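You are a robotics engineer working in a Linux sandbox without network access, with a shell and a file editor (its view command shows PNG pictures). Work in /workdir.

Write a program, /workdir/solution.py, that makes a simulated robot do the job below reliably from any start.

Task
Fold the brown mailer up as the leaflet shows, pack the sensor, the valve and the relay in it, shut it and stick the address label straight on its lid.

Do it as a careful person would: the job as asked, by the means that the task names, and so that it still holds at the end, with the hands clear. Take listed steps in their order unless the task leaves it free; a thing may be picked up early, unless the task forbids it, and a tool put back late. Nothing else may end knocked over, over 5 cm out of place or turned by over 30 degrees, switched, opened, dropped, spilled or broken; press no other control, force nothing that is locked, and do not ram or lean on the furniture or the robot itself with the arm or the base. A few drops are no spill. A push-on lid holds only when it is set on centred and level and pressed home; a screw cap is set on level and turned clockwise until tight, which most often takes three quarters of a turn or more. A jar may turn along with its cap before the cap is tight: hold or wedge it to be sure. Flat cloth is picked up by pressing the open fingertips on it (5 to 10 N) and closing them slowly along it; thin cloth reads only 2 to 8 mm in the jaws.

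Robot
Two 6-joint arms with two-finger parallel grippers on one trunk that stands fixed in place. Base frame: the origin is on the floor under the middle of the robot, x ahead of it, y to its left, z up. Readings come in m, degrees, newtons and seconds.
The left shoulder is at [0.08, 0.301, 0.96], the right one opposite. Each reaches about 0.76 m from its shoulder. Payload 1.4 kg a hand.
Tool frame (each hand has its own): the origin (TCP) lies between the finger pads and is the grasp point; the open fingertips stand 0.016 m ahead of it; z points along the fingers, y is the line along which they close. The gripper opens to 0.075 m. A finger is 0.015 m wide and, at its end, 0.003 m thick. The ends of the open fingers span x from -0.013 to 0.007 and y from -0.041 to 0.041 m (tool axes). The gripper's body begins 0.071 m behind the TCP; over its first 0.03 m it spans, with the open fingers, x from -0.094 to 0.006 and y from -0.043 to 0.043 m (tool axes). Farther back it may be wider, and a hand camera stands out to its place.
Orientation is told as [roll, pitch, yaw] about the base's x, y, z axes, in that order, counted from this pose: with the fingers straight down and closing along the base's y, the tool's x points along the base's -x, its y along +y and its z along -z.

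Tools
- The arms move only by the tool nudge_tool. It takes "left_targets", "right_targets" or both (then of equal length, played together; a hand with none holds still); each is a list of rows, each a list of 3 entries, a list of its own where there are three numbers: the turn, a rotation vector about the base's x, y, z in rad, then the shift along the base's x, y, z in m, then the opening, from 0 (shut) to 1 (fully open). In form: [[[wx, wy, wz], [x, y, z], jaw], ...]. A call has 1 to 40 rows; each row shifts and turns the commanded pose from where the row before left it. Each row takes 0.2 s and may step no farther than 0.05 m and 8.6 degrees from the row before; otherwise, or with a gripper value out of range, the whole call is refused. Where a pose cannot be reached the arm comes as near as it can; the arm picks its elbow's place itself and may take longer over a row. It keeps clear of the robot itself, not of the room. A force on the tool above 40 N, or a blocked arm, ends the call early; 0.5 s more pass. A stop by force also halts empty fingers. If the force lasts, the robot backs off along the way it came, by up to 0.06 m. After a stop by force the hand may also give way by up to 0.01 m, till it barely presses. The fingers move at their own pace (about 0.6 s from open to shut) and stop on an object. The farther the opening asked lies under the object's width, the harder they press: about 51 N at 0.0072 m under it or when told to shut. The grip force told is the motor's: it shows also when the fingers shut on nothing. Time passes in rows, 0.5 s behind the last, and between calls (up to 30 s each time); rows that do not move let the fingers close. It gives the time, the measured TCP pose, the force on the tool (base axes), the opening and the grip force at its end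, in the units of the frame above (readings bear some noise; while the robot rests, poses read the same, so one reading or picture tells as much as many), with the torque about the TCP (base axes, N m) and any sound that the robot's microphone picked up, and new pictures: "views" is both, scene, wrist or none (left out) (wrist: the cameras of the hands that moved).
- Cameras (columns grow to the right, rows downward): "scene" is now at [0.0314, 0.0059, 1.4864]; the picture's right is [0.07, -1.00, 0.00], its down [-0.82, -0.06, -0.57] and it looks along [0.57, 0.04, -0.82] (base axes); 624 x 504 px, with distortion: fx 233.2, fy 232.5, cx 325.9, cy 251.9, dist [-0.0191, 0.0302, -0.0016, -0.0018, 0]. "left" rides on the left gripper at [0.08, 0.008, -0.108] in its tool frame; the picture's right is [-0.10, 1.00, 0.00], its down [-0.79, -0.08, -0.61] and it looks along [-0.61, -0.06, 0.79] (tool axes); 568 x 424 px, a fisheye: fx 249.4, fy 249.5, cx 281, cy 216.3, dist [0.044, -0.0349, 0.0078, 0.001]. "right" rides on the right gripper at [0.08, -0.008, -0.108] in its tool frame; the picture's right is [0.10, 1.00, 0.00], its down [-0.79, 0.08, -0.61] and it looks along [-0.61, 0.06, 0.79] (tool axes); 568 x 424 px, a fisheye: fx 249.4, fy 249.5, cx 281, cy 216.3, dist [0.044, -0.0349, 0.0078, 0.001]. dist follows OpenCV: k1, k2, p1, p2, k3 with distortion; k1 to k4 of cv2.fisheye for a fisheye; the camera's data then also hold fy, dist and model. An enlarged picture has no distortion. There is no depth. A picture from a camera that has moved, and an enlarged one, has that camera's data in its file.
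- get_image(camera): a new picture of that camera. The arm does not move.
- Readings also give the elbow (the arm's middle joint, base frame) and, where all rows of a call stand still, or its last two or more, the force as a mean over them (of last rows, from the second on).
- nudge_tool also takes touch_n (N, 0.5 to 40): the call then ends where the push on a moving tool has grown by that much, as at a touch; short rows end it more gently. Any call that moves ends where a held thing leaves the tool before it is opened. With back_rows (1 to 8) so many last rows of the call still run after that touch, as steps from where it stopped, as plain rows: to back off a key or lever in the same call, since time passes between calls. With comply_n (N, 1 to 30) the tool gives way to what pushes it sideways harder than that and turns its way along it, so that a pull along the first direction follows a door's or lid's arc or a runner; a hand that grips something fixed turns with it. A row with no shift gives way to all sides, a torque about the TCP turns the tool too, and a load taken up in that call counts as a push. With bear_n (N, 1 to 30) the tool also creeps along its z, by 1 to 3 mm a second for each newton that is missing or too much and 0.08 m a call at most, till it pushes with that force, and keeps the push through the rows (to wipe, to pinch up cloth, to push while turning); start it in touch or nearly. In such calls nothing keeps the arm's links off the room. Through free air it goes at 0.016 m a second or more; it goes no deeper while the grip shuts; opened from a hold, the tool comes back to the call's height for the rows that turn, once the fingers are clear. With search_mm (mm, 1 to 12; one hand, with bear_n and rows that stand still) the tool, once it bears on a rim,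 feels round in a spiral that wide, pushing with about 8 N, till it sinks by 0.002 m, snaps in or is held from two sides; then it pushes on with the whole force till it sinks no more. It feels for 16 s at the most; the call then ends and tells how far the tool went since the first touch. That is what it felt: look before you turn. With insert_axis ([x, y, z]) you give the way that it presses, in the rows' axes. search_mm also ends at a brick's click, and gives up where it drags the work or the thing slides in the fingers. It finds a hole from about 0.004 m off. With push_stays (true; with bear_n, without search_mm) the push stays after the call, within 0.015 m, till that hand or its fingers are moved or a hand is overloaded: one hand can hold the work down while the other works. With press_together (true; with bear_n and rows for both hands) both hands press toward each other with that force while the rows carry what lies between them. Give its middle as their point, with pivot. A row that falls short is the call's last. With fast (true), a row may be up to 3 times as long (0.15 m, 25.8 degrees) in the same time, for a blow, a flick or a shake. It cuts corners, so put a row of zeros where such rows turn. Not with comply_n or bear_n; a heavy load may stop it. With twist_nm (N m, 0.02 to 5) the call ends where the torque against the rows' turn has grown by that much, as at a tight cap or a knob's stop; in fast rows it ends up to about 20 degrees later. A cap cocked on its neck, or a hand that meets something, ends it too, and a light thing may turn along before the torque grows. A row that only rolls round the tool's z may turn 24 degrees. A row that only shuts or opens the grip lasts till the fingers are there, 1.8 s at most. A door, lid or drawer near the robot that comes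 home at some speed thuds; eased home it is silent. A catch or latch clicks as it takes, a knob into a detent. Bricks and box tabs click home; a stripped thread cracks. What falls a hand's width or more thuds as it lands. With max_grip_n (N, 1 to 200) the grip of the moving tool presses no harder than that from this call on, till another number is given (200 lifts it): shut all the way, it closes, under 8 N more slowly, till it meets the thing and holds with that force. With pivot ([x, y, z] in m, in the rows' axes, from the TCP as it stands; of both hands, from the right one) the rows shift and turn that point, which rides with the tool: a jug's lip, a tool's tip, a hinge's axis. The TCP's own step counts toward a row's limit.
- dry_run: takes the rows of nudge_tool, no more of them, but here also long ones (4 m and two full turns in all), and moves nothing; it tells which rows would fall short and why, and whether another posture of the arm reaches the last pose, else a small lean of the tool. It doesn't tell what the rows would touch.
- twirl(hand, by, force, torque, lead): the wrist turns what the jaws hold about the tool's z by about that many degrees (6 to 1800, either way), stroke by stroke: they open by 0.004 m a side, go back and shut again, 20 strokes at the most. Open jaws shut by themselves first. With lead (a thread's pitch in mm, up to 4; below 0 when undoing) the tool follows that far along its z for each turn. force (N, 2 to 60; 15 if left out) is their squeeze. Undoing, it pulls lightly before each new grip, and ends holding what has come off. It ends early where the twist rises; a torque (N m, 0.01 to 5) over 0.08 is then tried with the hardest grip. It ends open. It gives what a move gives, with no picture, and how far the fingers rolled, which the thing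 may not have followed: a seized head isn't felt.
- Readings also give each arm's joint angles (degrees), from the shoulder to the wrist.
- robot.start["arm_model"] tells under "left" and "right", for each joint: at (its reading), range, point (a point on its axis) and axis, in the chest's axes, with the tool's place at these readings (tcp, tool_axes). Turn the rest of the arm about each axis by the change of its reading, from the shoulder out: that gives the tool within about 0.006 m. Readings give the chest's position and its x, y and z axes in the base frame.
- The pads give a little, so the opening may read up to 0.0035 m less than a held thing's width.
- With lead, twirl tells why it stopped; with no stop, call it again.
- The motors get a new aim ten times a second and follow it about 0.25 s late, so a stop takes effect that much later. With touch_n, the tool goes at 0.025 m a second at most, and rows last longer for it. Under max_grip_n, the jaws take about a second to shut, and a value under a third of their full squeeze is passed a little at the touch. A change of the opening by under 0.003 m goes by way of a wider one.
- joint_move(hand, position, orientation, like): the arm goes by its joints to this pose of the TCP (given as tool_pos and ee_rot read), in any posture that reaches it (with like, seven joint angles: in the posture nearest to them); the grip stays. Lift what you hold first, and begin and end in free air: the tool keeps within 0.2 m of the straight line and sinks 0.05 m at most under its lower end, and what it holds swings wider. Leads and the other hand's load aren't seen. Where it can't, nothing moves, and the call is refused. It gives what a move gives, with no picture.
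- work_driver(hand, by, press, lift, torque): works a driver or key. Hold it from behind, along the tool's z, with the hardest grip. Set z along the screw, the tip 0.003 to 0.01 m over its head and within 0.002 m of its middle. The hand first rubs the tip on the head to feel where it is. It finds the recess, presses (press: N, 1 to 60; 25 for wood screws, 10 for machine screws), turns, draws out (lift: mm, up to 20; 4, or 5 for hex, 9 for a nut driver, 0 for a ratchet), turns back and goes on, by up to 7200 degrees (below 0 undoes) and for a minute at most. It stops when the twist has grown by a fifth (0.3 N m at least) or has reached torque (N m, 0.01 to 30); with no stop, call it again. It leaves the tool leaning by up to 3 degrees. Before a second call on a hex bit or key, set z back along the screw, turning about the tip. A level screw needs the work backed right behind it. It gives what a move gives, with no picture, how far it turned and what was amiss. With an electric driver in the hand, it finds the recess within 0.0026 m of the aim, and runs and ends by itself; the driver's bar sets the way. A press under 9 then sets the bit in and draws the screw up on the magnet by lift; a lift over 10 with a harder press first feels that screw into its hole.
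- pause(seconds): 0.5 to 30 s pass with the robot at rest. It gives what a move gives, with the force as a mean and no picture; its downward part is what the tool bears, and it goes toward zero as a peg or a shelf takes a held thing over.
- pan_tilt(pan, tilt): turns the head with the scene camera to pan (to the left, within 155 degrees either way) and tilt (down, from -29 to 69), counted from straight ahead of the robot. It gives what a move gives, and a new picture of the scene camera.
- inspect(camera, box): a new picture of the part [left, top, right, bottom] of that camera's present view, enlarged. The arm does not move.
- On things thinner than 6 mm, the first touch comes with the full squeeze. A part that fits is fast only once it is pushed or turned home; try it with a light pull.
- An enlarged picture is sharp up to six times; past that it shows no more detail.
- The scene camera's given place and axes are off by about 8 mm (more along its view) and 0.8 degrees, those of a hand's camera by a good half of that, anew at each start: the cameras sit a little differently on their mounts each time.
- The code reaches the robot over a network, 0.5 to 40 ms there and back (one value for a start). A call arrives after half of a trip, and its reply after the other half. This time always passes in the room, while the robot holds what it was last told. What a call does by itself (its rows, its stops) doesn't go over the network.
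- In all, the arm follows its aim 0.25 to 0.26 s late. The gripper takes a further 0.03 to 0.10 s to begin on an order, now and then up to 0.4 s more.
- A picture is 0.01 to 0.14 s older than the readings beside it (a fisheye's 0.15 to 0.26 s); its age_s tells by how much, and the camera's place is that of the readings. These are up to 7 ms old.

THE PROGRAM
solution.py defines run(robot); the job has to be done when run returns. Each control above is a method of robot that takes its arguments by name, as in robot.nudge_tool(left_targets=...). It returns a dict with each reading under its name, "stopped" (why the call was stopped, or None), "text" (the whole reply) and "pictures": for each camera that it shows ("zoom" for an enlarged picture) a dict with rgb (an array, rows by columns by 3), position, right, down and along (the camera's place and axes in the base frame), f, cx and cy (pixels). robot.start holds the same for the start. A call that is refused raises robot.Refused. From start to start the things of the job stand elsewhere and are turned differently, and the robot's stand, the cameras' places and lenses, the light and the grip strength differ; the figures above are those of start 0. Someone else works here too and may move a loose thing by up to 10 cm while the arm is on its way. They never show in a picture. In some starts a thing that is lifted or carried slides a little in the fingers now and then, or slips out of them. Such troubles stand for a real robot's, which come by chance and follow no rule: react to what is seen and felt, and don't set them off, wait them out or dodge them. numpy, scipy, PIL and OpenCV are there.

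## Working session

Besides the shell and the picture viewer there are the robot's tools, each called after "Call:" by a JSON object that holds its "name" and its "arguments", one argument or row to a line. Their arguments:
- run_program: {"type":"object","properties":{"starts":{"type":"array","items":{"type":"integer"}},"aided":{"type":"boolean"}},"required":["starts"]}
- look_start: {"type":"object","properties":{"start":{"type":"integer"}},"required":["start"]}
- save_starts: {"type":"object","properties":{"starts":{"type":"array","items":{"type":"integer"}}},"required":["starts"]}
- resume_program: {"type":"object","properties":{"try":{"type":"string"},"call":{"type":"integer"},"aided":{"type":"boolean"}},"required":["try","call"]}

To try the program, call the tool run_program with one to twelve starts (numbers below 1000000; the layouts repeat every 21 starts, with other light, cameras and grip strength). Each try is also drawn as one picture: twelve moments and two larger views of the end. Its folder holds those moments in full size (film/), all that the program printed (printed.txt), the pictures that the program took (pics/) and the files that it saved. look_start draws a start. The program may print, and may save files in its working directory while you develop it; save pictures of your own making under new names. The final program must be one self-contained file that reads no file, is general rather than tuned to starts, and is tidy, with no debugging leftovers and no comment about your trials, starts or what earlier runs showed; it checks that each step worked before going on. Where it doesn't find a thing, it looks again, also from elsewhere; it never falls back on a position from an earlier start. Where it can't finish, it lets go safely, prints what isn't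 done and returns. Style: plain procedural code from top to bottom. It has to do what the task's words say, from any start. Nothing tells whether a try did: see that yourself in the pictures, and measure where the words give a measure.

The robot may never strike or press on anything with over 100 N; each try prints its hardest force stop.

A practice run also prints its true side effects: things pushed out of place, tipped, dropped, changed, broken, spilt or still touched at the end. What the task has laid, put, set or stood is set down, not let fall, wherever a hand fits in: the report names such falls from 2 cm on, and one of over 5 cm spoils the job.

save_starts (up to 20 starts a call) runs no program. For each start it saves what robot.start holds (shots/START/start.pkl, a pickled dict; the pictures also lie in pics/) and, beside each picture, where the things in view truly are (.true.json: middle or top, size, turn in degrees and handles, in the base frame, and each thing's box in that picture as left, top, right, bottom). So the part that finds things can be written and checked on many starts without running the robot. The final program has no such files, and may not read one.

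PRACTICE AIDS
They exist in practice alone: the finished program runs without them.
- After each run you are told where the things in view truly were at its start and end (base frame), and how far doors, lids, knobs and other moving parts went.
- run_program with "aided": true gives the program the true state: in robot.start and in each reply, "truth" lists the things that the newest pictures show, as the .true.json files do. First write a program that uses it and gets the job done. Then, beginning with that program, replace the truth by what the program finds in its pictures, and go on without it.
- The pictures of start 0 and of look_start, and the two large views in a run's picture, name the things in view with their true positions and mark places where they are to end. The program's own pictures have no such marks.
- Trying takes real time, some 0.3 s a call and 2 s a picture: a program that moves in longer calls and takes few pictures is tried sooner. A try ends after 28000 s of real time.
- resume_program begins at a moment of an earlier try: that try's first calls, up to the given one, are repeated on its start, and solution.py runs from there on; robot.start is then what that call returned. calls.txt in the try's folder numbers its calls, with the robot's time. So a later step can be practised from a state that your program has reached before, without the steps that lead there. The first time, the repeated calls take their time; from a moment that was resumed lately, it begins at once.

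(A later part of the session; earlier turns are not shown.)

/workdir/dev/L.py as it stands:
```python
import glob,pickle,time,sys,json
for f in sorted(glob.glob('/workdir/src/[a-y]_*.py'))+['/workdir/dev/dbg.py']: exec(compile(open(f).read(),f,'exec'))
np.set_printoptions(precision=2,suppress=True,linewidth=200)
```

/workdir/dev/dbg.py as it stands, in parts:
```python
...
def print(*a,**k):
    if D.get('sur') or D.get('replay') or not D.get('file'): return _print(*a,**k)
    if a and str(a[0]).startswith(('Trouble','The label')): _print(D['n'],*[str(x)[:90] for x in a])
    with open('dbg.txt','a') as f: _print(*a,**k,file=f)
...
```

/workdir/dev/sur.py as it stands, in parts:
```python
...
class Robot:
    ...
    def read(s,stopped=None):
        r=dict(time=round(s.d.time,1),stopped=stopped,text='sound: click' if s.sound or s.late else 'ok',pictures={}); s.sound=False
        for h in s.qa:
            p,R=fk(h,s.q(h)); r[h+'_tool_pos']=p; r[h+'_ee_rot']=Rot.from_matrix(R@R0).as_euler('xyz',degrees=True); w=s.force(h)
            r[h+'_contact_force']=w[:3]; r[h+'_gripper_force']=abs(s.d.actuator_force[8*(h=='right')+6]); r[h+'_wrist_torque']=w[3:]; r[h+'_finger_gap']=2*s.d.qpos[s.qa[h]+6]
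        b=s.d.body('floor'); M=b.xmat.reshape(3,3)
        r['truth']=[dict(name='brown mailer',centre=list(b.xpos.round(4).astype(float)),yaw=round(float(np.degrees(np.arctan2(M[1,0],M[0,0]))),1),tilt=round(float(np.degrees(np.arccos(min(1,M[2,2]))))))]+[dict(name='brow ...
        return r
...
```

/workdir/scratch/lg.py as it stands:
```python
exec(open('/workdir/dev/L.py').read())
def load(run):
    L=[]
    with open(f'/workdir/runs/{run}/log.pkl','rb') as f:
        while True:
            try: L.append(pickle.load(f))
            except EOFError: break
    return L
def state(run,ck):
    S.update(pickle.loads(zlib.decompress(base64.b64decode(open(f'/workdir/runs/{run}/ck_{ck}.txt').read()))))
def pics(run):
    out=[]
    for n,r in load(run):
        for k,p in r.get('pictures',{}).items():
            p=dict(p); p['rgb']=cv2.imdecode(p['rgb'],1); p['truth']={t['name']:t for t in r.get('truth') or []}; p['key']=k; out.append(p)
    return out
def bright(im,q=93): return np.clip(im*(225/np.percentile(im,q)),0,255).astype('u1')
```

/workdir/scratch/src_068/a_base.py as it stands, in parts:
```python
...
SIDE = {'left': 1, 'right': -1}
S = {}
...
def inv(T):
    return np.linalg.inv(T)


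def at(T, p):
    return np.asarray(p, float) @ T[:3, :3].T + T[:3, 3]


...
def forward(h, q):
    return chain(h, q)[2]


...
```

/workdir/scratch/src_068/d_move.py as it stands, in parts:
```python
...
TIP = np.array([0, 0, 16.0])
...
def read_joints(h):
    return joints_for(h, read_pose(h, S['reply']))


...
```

```bash
cd /workdir; cat > scratch/t.py <<'E'
exec(open('/workdir/scratch/lg.py').read())
import sys
run,ck,a,b=sys.argv[1],sys.argv[2],int(sys.argv[3]),int(sys.argv[4])
L=load(run); state(run,ck)
print(S['box'][:2,3], S['left']['offsets'], S['right']['offsets'])
for i in range(a,b+1):
    n,r=L[i-1]
    if n!='nudge_tool': continue
    S['reply']=r
    t={x['name']:x for x in r.get('truth') or []}
    print(i,*[(at(inv(S['box'])@forward(h,read_joints(h)+S[h]['offsets']),TIP).round().tolist(), (S['box'][:3,:3].T@r[h+'_contact_force']).round().tolist(), read_joints(h).round().astype(int).tolist()) for h in SIDE], [round(v['now']) for k,v in t.items() if k.endswith('front wall')], (r['stopped'] or '')[:30])
E
cp scratch/t.py dev/hands.py; python3 dev/hands.py 068_start23 03 122 132 | tr -d ',' | sed 's/\.0//g';  python3 dev/hands.py 068_start23 03 147 152 | tr -d ',' | sed 's/\.0//g'; cat dev/gd.py; grep -h '\] 178' runs/06[68]_*/dbg.txt | cut -c1-50 | sed 's/ \+/ /g' | tr '\n' ';'
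```

```text
[394.64 122.89] [ 0.72 -1.33  1.66 -3.43  0.86  0.56] [ 0.3  -0.14  08 -1.54  0.19 -3.65]
122 ([-38 -100 18] [1 -1 2] [29 9 154 -4 77 -65]) ([15 -21 -1] [2 -1 19] [37 55 99 -10 55 57]) [12] 
123 ([-35 -100 18] [-2 -2 0] [29 9 154 -5 77 -65]) ([15 -21 -1] [1 -1 19] [37 55 99 -10 55 57]) [12] 
124 ([-32 -93 24] [-1 -1 -1] [29 8 154 -5 77 -65]) ([15 -21 -1] [3 -1 18] [37 55 99 -10 55 57]) [12] 
125 ([-34 -94 23] [2 1 -1] [29 8 154 -5 77 -66]) ([15 -21 -1] [3 -1 18] [37 55 99 -10 55 57]) [12] 
126 ([-37 -100 13] [-0 -2 5] [29 11 155 -6 77 -66]) ([13 -20 4] [-1 0 2] [37 55 99 -10 54 57]) [12] stopped in row 4 (left hand): 
127 ([-36 -83 35] [0 -0 1] [21 7 151 0 66 -72]) ([15 -21 -1] [5 -2 20] [37 55 99 -9 55 57]) [46] 
128 ([-37 -81 35] [-1 1 1] [21 7 151 -1 67 -72]) ([23 33 -1] [3 -3 19] [32 61 85 1 52 52]) [46] 
129 ([-21 7 29] [-3 -3 8] [12 26 132 1 52 -79]) ([18 32 4] [1 1 2] [32 61 85 0 50 52]) [160] stopped in row 26 (right hand)
130 ([-21 7 28] [-2 -3 7] [12 26 132 1 52 -79]) ([19 32 3] [0 -1 2] [32 61 86 -1 50 52]) [160] stopped in row 3 (right hand):
131 ([-21 7 28] [-2 -3 7] [12 26 132 1 52 -79]) ([19 31 3] [0 -0 3] [32 61 86 -1 50 52]) [160] stopped in row 3 (right hand):
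132 ([-82 5 169] [1 1 -2] [1 5 118 43 49 -92]) ([84 32 133] [0 -1 -1] [26 38 93 21 48 44]) [92] 
[394.64 122.89] [ 0.72 -1.33  1.66 -3.43  0.86  0.56] [ 0.3  -0.14  08 -1.54  0.19 -3.65]
147 ([-35 -70 57] [0 -2 1] [17 4 149 4 60 -72]) ([10 -22 -1] [2 -2 18] [37 56 96 -6 53 54]) [90] 
148 ([-32 -68 62] [0 2 0] [17 3 149 3 60 -72]) ([10 -22 -1] [3 -2 18] [38 56 96 -5 53 54]) [90] 
149 ([-32 -68 63] [0 2 -1] [17 3 150 3 60 -72]) ([18 29 -0] [4 -2 19] [33 62 82 5 51 49]) [90] 
150 ([-36 7 30] [-3 -5 10] [12 23 135 -2 56 -76]) ([15 28 3] [-0 1 3] [33 62 81 5 49 49]) [161] stopped in row 23 (left hand):
151 ([-35 7 30] [-3 -5 10] [12 24 135 -2 56 -76]) ([15 26 4] [0 -0 2] [33 62 82 4 48 49]) [161] stopped in row 3 (left hand): 
152 ([-36 7 30] [-3 -3 12] [12 24 135 -2 55 -76]) ([15 26 3] [0 0 2] [33 62 82 5 48 49]) [161] stopped in row 3 (left hand): 
"python3 dev/gd.py run... : replays a run with its own solution.py, and tells the modelled distance between the commanded arms, step by step"
import sys,os,pickle,cv2,numpy as np; sys.path.insert(0,'/workdir/dev')
import sur,mujoco
rb=sur.Robot(); m,d=rb.m,rb.d
gg={h:[g for g in range(m.ngeom) if m.geom_contype[g]==c and m.geom(g).name.split('#')[0].split()[-1] not in('tip','finger')] for h,c in(('left',2),('right',4))}
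def dist(C):
    for h,T in C.items(): d.qpos[rb.qa[h]:rb.qa[h]+6]=np.radians(sur.ik(h,T[:3,3]/1000,T[:3,:3])-rb.off)
    return sorted((round(1000*mujoco.mj_geomDistance(m,d,a,b,0.1,None)),m.geom(a).name.split('#')[0][5:],m.geom(b).name.split('#')[0][6:]) for a in gg['left'] for b in gg['right'] if np.linalg.norm(d.geom_xpos[a]-d.geom_xpos[b])<m.geom_rbound[a]+m.geom_rbound[b]+0.06) or [(99,'','')]
def replay(run,hook):
    G={}; exec(open(f'/workdir/runs/{run}/solution.py').read(),G); L=[]; f=open(f'/workdir/runs/{run}/log.pkl','rb')
    while True:
        try: n,r=pickle.load(f)
        except EOFError: break
        for p in r['pictures'].values(): p['rgb']=cv2.imdecode(p['rgb'],1)
        L.append((n,r))
    class R:
        start=pickle.load(open('/workdir/shots/%d/start.pkl'%(int(run.split('start')[1])),'rb')); i=0; Refused=KeyError
        def __getattr__(s,name):
            def f(**k):
                s.i+=1; hook(G,s.i,name,k,L[s.i-1][1]); return L[s.i-1][1]
            return f
    G['D']['replay']=True; G['_print']=lambda *a,**k:0; G['_ov']=lambda *a:np.zeros((2,2,3),'u1'); os.makedirs('/workdir/scratch/rp',exist_ok=True); os.chdir('/workdir/scratch/rp'); G['run'](R()); return G
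if __name__=='__main__':
  for run in sys.argv[1:]:
    best={}
    def hook(G,i,name,k,r):
        if name!='nudge_tool': return
        S=G['S']; C={h:S[h]['command'] for h in('left','right')}; fn=[x.name for x in __import__('traceback').extract_stack() if x.filename=='<string>'][2:3]
        for j in range(len(next(v for kk,v in k.items() if kk.endswith('targets')))):
            for h in C:
                if h+'_targets' in k: w,p,_=k[h+'_targets'][j]; C[h]=G['shift'](np.array(p)*1000)@G['turn'](w,np.degrees(np.linalg.norm(w)),C[h][:3,3])@C[h]
            D=[x for x in dist(C) if x[0]!=0][:2]
            if 'other arm' in r['text'] and j<2: print(run,'FAIL call',i,'row',j+1,D)
            if D and D[0][0]<best.get(fn[0],(45,))[0]: best[fn[0]]=(*D[0],i)
    replay(run,hook); print(run,best)
[100] 178 [-4. -9.1 1.8] | front=161 Lfrontear=-;[101] 178b [-5.3 -9.3 -0.6] | front=162 Lfrontear=;[75] 178 [-2.4 -2. 6.3] | front=162 Lfrontear=-7;[112] 178 [-2.4 -3.4 6. ] | front=162 Lfrontear=-;[117] 178 [-3.6 -3.4 7.3] | front=162 Lfrontear=-;[100] 178 [-3.4 -9.5 4. ] | front=162 Lfrontear=-;[101] 178b [-3.7 -9.2 3.8] | front=162 Lfrontear=;[117] 178 [ -6.4 -11.8 0.7] | front=161 Lfrontea;[118] 178b [ -6.6 -11. -0.3] | front=162 Lfronte;[117] 178 [-4.5 -7.1 4.2] | front=162 Lfrontear=-;[118] 178b [-4.6 -6.6 3.8] | front=162 Lfrontear=;[127] 178 [3.5 0. 8.6] | front=162 Lfrontear=-79 ;[126] 178 [-5.4 -9.8 0.6] | front=158 Lfrontear=-;[127] 178b [-6. -8.1 -1.9] | front=161 Lfrontear=;[102] 178 [20.4 -2.8 8.2] | front=161 back=1 Lfro;[129] 178 [13.2 -1.8 7.1] | front=161 Lfrontear=-;[74] 178 [-4.4 -2.5 4.8] | front=162 Lfrontear=-7;[165] 178 [-3. 23.2 -0.7] | front=157 Lbackear=89;[178] 178 [0.2 6. 9.5] | front=162 Lfrontear=-79 ;[139] 178 [-4.8 -4. 5.7] | front=162 Lfrontear=-;[158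] 178 [-2.3 -5.5 5.4] | front=162 Lfrontear=-;[159] 178b [-2.1 -5.4 5.1] | front=162 Lfrontear=;[110] 178 [-2.9 -6.3 5.4] | front=162 Lfrontear=-;[111] 178b [-2.9 -5.9 5.1] | front=162 Lfrontear=;[100] 178 [-14.6 -12.9 -8.6] | Lbackear=90 Rfront;[101] 178b [-15.6 -12.4 -9. ] | Lbackear=90 box[2;[110] 178 [-2.2 -7. 4. ] | front=162 Lfrontear=-;[111] 178b [-2.7 -6.7 3.3] | front=162 Lfrontear=;[119] 178 [ -5.4 -12.3 2.7] | front=156 Lfrontea;[120] 178b [ -5.7 -10.6 -0.9] | front=161 Lfronte;[152] 178 [-0.9 -5.2 4.1] | front=162 Lfrontear=-;[153] 178b [-0.9 -5.1 3.9] | front=162 Lfrontear=;[114] 178 [-1.4 -5. 4.9] | front=162 Lfrontear=-;[104] 178 [-4.6 -5.5 2.7] | front=162 Lfrontear=-;[105] 178b [-5.1 -5.1 2.5] | front=162 Lfrontear=;[115] 178 [-3. -6.5 5.4] | front=162 Lfrontear=-;[116] 178b [-3. -6.2 5.1] | front=162 Lfrontear=;
```

```bash
cd /workdir; for d in runs/06[68]_start*; do awk -v r=$(basename $d) '/CHECKPOINT/{c=$2} /  ! / && !/click/ && !/stops so far[^,]*, the hardest at [0-9]* N.\]/ {print r,c,$0}' $d/dbg.txt | sed -E 's/; the commanded pose.*//; s/ \(the readings.*//' | cut -c1-150; done | grep -v "068_start5 19\|068_start31\|068_start27 08" | head -60; python3 - <<'E'
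exec(open('/workdir/scratch/lg.py').read())
L=load('068_start23')
for i in (126,129,150): print(L[i-1][1]['text'][:900]); print()
E
```

```text
066_start0 07   ! 151 ['stopped in row 9 (left hand): the force on the tool passed its limit at 40 N
066_start0 09   ! 213 ['stopped in row 3 (left hand): the held thing left the tool
066_start1 08   ! 165 ['stopped in row 3 (left hand): the held thing left the tool
066_start1 09   ! 190 ['stopped in row 3 (right hand): the held thing left the tool
066_start11 08   ! 211 ['stopped in row 3 (left hand): the held thing left the tool
066_start11 20   ! 414 ['stopped in row 1 (right hand): the force on the tool passed its limit at 40 N
066_start11 21   ! 441 ['stopped in row 22 (right hand): the force on the tool passed its limit at 40 N
066_start13 08   ! 211 ['stopped in row 3 (left hand): the held thing left the tool
066_start13 13   ! 309 ['stopped in row 4 (left hand): the held thing left the tool
066_start15 08   ! 187 ['stopped in row 3 (left hand): the held thing left the tool
066_start17 09   ! 238 ['stopped in row 3 (right hand): the held thing left the tool
066_start17 21   ! 444 ['stopped in row 22 (right hand): the force on the tool passed its limit at 40 N
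066_start19 08   ! 207 ['stopped in row 3 (left hand): the held thing left the tool
066_start19 09   ! 233 ['stopped in row 3 (right hand): the held thing left the tool
066_start2 03   ! 125 ['stopped in row 26 (right hand): the arm was blocked
066_start2 03   ! 126 ['stopped in row 3 (right hand): the arm was blocked
066_start4 08   ! 231 ['stopped in row 3 (left hand): the held thing left the tool
066_start4 08   ! 232 ['stopped in row 2 (left hand): the held thing left the tool
068_start0 08   ! 162 ['stopped in row 3 (right hand): the held thing left the tool
068_start0 09   ! 187 ['stopped in row 3 (left hand): the held thing left the tool
068_start23 03   ! 126 ['stopped in row 4 (left hand): the force on the tool passed its limit at 40 N
068_start23 03   ! 129 ['stopped in row 26 (right hand): the arm was blocked
068_start23 03   ! 130 ['stopped in row 3 (right hand): the arm was blocked
068_start23 03   ! 131 ['stopped in row 3 (right hand): the arm was blocked
068_start23 03   ! 150 ['stopped in row 23 (left hand): the force on the tool passed its limit at 40 N
068_start23 03   ! 151 ['stopped in row 3 (left hand): the force on the tool passed its limit at 40 N
068_start23 03   ! 152 ['stopped in row 3 (left hand): the force on the tool passed its limit at 42 N
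068_start23 19   ! 464 ['stopped in row 12 (left hand): the held thing left the tool
068_start23 19   ! 487 ["right hand out of reach, approached as far as the arm can: row 5 (row 5: the arm would meet the robot's body; short by 0.013 
068_start23 19   ! 488 ["right hand out of reach, approached as far as the arm can: row 1 (row 1: the arm would meet the robot's body; short by 0.027 
068_start23 19   ! 489 ["right hand out of reach, approached as far as the arm can: row 1 (row 1: the arm would meet the robot's body; short by 0.04 m
068_start23 19   ! 490 ["right hand out of reach, approached as far as the arm can: row 1 (row 1: the arm would meet the robot's body; short by 0.027 
068_start23 19   ! 491 ["right hand out of reach, approached as far as the arm can: row 1 (row 1: the arm would meet the robot's body; short by 0.01 m
068_start23 19   ! 492 ["right hand out of reach, approached as far as the arm can: row 1 (row 1: the arm would meet the robot's body; short by 0.009 
068_start23 19   ! 493 ["right hand out of reach, approached as far as the arm can: row 1 (row 1: the arm would meet the robot's body; short by 0.01 m
068_start23 19   ! 509 ["right hand out of reach, approached as far as the arm can: row 4 (row 4: the arm would meet the robot's body; short by 0.009 
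068_start23 19   ! 510 ["right hand out of reach, approached as far as the arm can: row 1 (row 1: the arm would meet the robot's body; short by 0.023 
068_start23 19   ! 511 ["right hand out of reach, approached as far as the arm can: row 1 (row 1: the arm would meet the robot's body; short by 0.036 
068_start23 19   ! 512 ["right hand out of reach, approached as far as the arm can: row 1 (row 1: the arm would meet the robot's body; short by 0.025 
068_start23 19   ! 513 ["right hand out of reach, approached as far as the arm can: row 1 (row 1: the arm would meet the robot's body; short by 0.01 m
068_start23 19   ! 514 ["right hand out of reach, approached as far as the arm can: row 1 (row 1: the arm would meet the robot's body; short by 0.01 m
068_start23 19   ! 515 ["right hand out of reach, approached as far as the arm can: row 1 (row 1: the arm would meet the robot's body; short by 0.01 m
068_start27 01   ! 106 ['stopped in row 7 (right hand): the force on the tool passed its limit at 40 N
068_start29 09   ! 227 ['stopped in row 3 (right hand): the held thing left the tool
068_start29 19   ! 395 ['stopped in row 12 (left hand): the held thing left the tool
068_start32 08   ! 200 ['stopped in row 3 (left hand): the held thing left the tool
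068_start32 09   ! 226 ['stopped in row 3 (right hand): the held thing left the tool
068_start32 19   ! 392 ['stopped in row 12 (left hand): the held thing left the tool
068_start32 19   ! 426 ["right hand out of reach, approached as far as the arm can: row 1 (row 1: the arm would meet the robot's body; short by 0.006 
068_start32 19   ! 427 ["right hand out of reach, approached as far as the arm can: row 1 (row 1: the arm would meet the robot's body; short by 0.005 
068_start32 19   ! 428 ["right hand out of reach, approached as far as the arm can: row 1 (row 1: the arm would meet the robot's body; short by 0.005 
068_start32 19   ! 429 ["right hand out of reach, approached as far as the arm can: row 1 (row 1: the arm would meet the robot's body; short by 0.004 
068_start32 19   ! 430 ["right hand out of reach, approached as far as the arm can: row 1 (row 1: the arm would meet the robot's body; short by 0.004 
068_start32 19   ! 431 ["right hand out of reach, approached as far as the arm can: row 1 (row 1: the arm would meet the robot's body; short by 0.004 
068_start32 19   ! 432 ["right hand out of reach, approached as far as the arm can: row 1 (row 1: the arm would meet the robot's body; short by 0.004 
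068_start32 19   ! 433 ["right hand out of reach, approached as far as the arm can: row 1 (row 1: the arm would meet the robot's body; short by 0.005 
068_start32 19   ! 434 ["right hand out of reach, approached as far as the arm can: row 1 (row 1: the arm would meet the robot's body; short by 0.004 
068_start32 19   ! 435 ["right hand out of reach, approached as far as the arm can: row 1 (row 1: the arm would meet the robot's body; short by 0.005 
068_start32 19   ! 436 ["right hand out of reach, approached as far as the arm can: row 1 (row 1: the arm would meet the robot's body; short by 0.01 m
068_start32 19   ! 437 ["right hand out of reach, approached as far as the arm can: row 1 (row 1: the arm would meet the robot's body; short by 0.01 m
time: 212.1
left_tool_pos: [0.2888, 0.1751, 0.7625]
left_ee_rot: [14.8, -20.0, -99.5]
left_contact_force: [-1.5, 0.2, 5.5]
left_wrist_torque: [0.03, 0.2, -0.03]
left_finger_gap: 0.0748
left_gripper_force: 0.0
left_joint angles: [28.8, 10.7, 0.0, 154.5, -6.4, 76.8, -65.6]
left_elbow: [0.1196, 0.2686, 1.2203]
right_tool_pos: [0.3714, 0.0966, 0.7532]
right_ee_rot: [49.0, 4.4, -5.8]
right_contact_force: [0.1, 0.7, 2.5]
right_wrist_torque: [0.0, 0.0, -0.02]
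right_finger_gap: 0.0
right_gripper_force: 46.1
right_joint angles: [37.2, 54.7, 0.0, 99.3, -10.3, 54.2, 57.1]
right_elbow: [0.248, -0.1579, 1.1134]
left joints allow a turn about the tool's z of: [50.0, -200.0]
right joints allow a turn about the tool's z of: [60.0, -180.0]
chest position: [-0.0001, -0.0001, 0.9603]
chest axes: [[1.0, 0.0, 0.0001], [0.0, 1.0, 0.0], [-0.0001, 0.0, 1.0]]
head pan, tilt: [0.1, 58.0]
stops so far: 1, the hard

time: 228.2
left_tool_pos: [0.3963, 0.1572, 0.775]
left_ee_rot: [18.9, -39.0, -105.8]
left_contact_force: [-3.3, 2.9, 8.1]
left_wrist_torque: [0.05, 0.07, -0.04]
left_finger_gap: 0.024
left_gripper_force: 0.6
left_joint angles: [12.3, 25.6, 0.0, 132.2, 0.8, 52.1, -79.4]
left_elbow: [0.1911, 0.2733, 1.1966]
right_tool_pos: [0.4227, 0.0879, 0.7536]
right_ee_rot: [49.9, 4.5, -5.1]
right_contact_force: [0.5, -1.1, 2.2]
right_wrist_torque: [-0.02, 0.02, -0.03]
right_finger_gap: 0.0
right_gripper_force: 45.9
right_joint angles: [32.4, 60.9, 0.0, 85.1, 0.4, 50.4, 52.0]
right_elbow: [0.2707, -0.1653, 1.0872]
left joints allow a turn about the tool's z of: [30.0, -210.0]
right joints allow a turn about the tool's z of: [60.0, -170.0]
chest position: [-0.0002, -0.0001, 0.9603]
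chest axes: [[1.0, 0.0, 0.0002], [0.0, 1.0, 0.0], [-0.0002, 0.0, 1.0]]
head pan, tilt: [0.1, 58.0]
stops so far: 2, the ha

time: 279.3
left_tool_pos: [0.3959, 0.1711, 0.7761]
left_ee_rot: [19.3, -36.5, -101.8]
left_contact_force: [-4.9, 3.5, 10.3]
left_wrist_torque: [0.04, 0.1, -0.07]
left_finger_gap: 0.0246
left_gripper_force: 0.4
left_joint angles: [11.7, 23.5, 0.0, 135.0, -2.0, 55.8, -76.3]
left_elbow: [0.1853, 0.2742, 1.2011]
right_tool_pos: [0.4197, 0.0914, 0.7533]
right_ee_rot: [49.5, 4.7, -2.1]
right_contact_force: [0.8, 0.0, 3.2]
right_wrist_torque: [0.0, 0.0, -0.07]
right_finger_gap: 0.0
right_gripper_force: 41.8
right_joint angles: [32.8, 62.3, 0.0, 81.4, 5.2, 49.2, 48.9]
right_elbow: [0.2737, -0.1639, 1.0849]
left joints allow a turn about the tool's z of: [40.0, -200.0]
right joints allow a turn about the tool's z of: [70.0, -170.0]
chest position: [-0.0003, -0.0001, 0.9603]
chest axes: [[1.0, -0.0001, 0.0003], [0.0001, 1.0, 0.0], [-0.0003, 0.0, 1.0]]
head pan, tilt: [0.1, 58.0]
stops so far: 5, 
```

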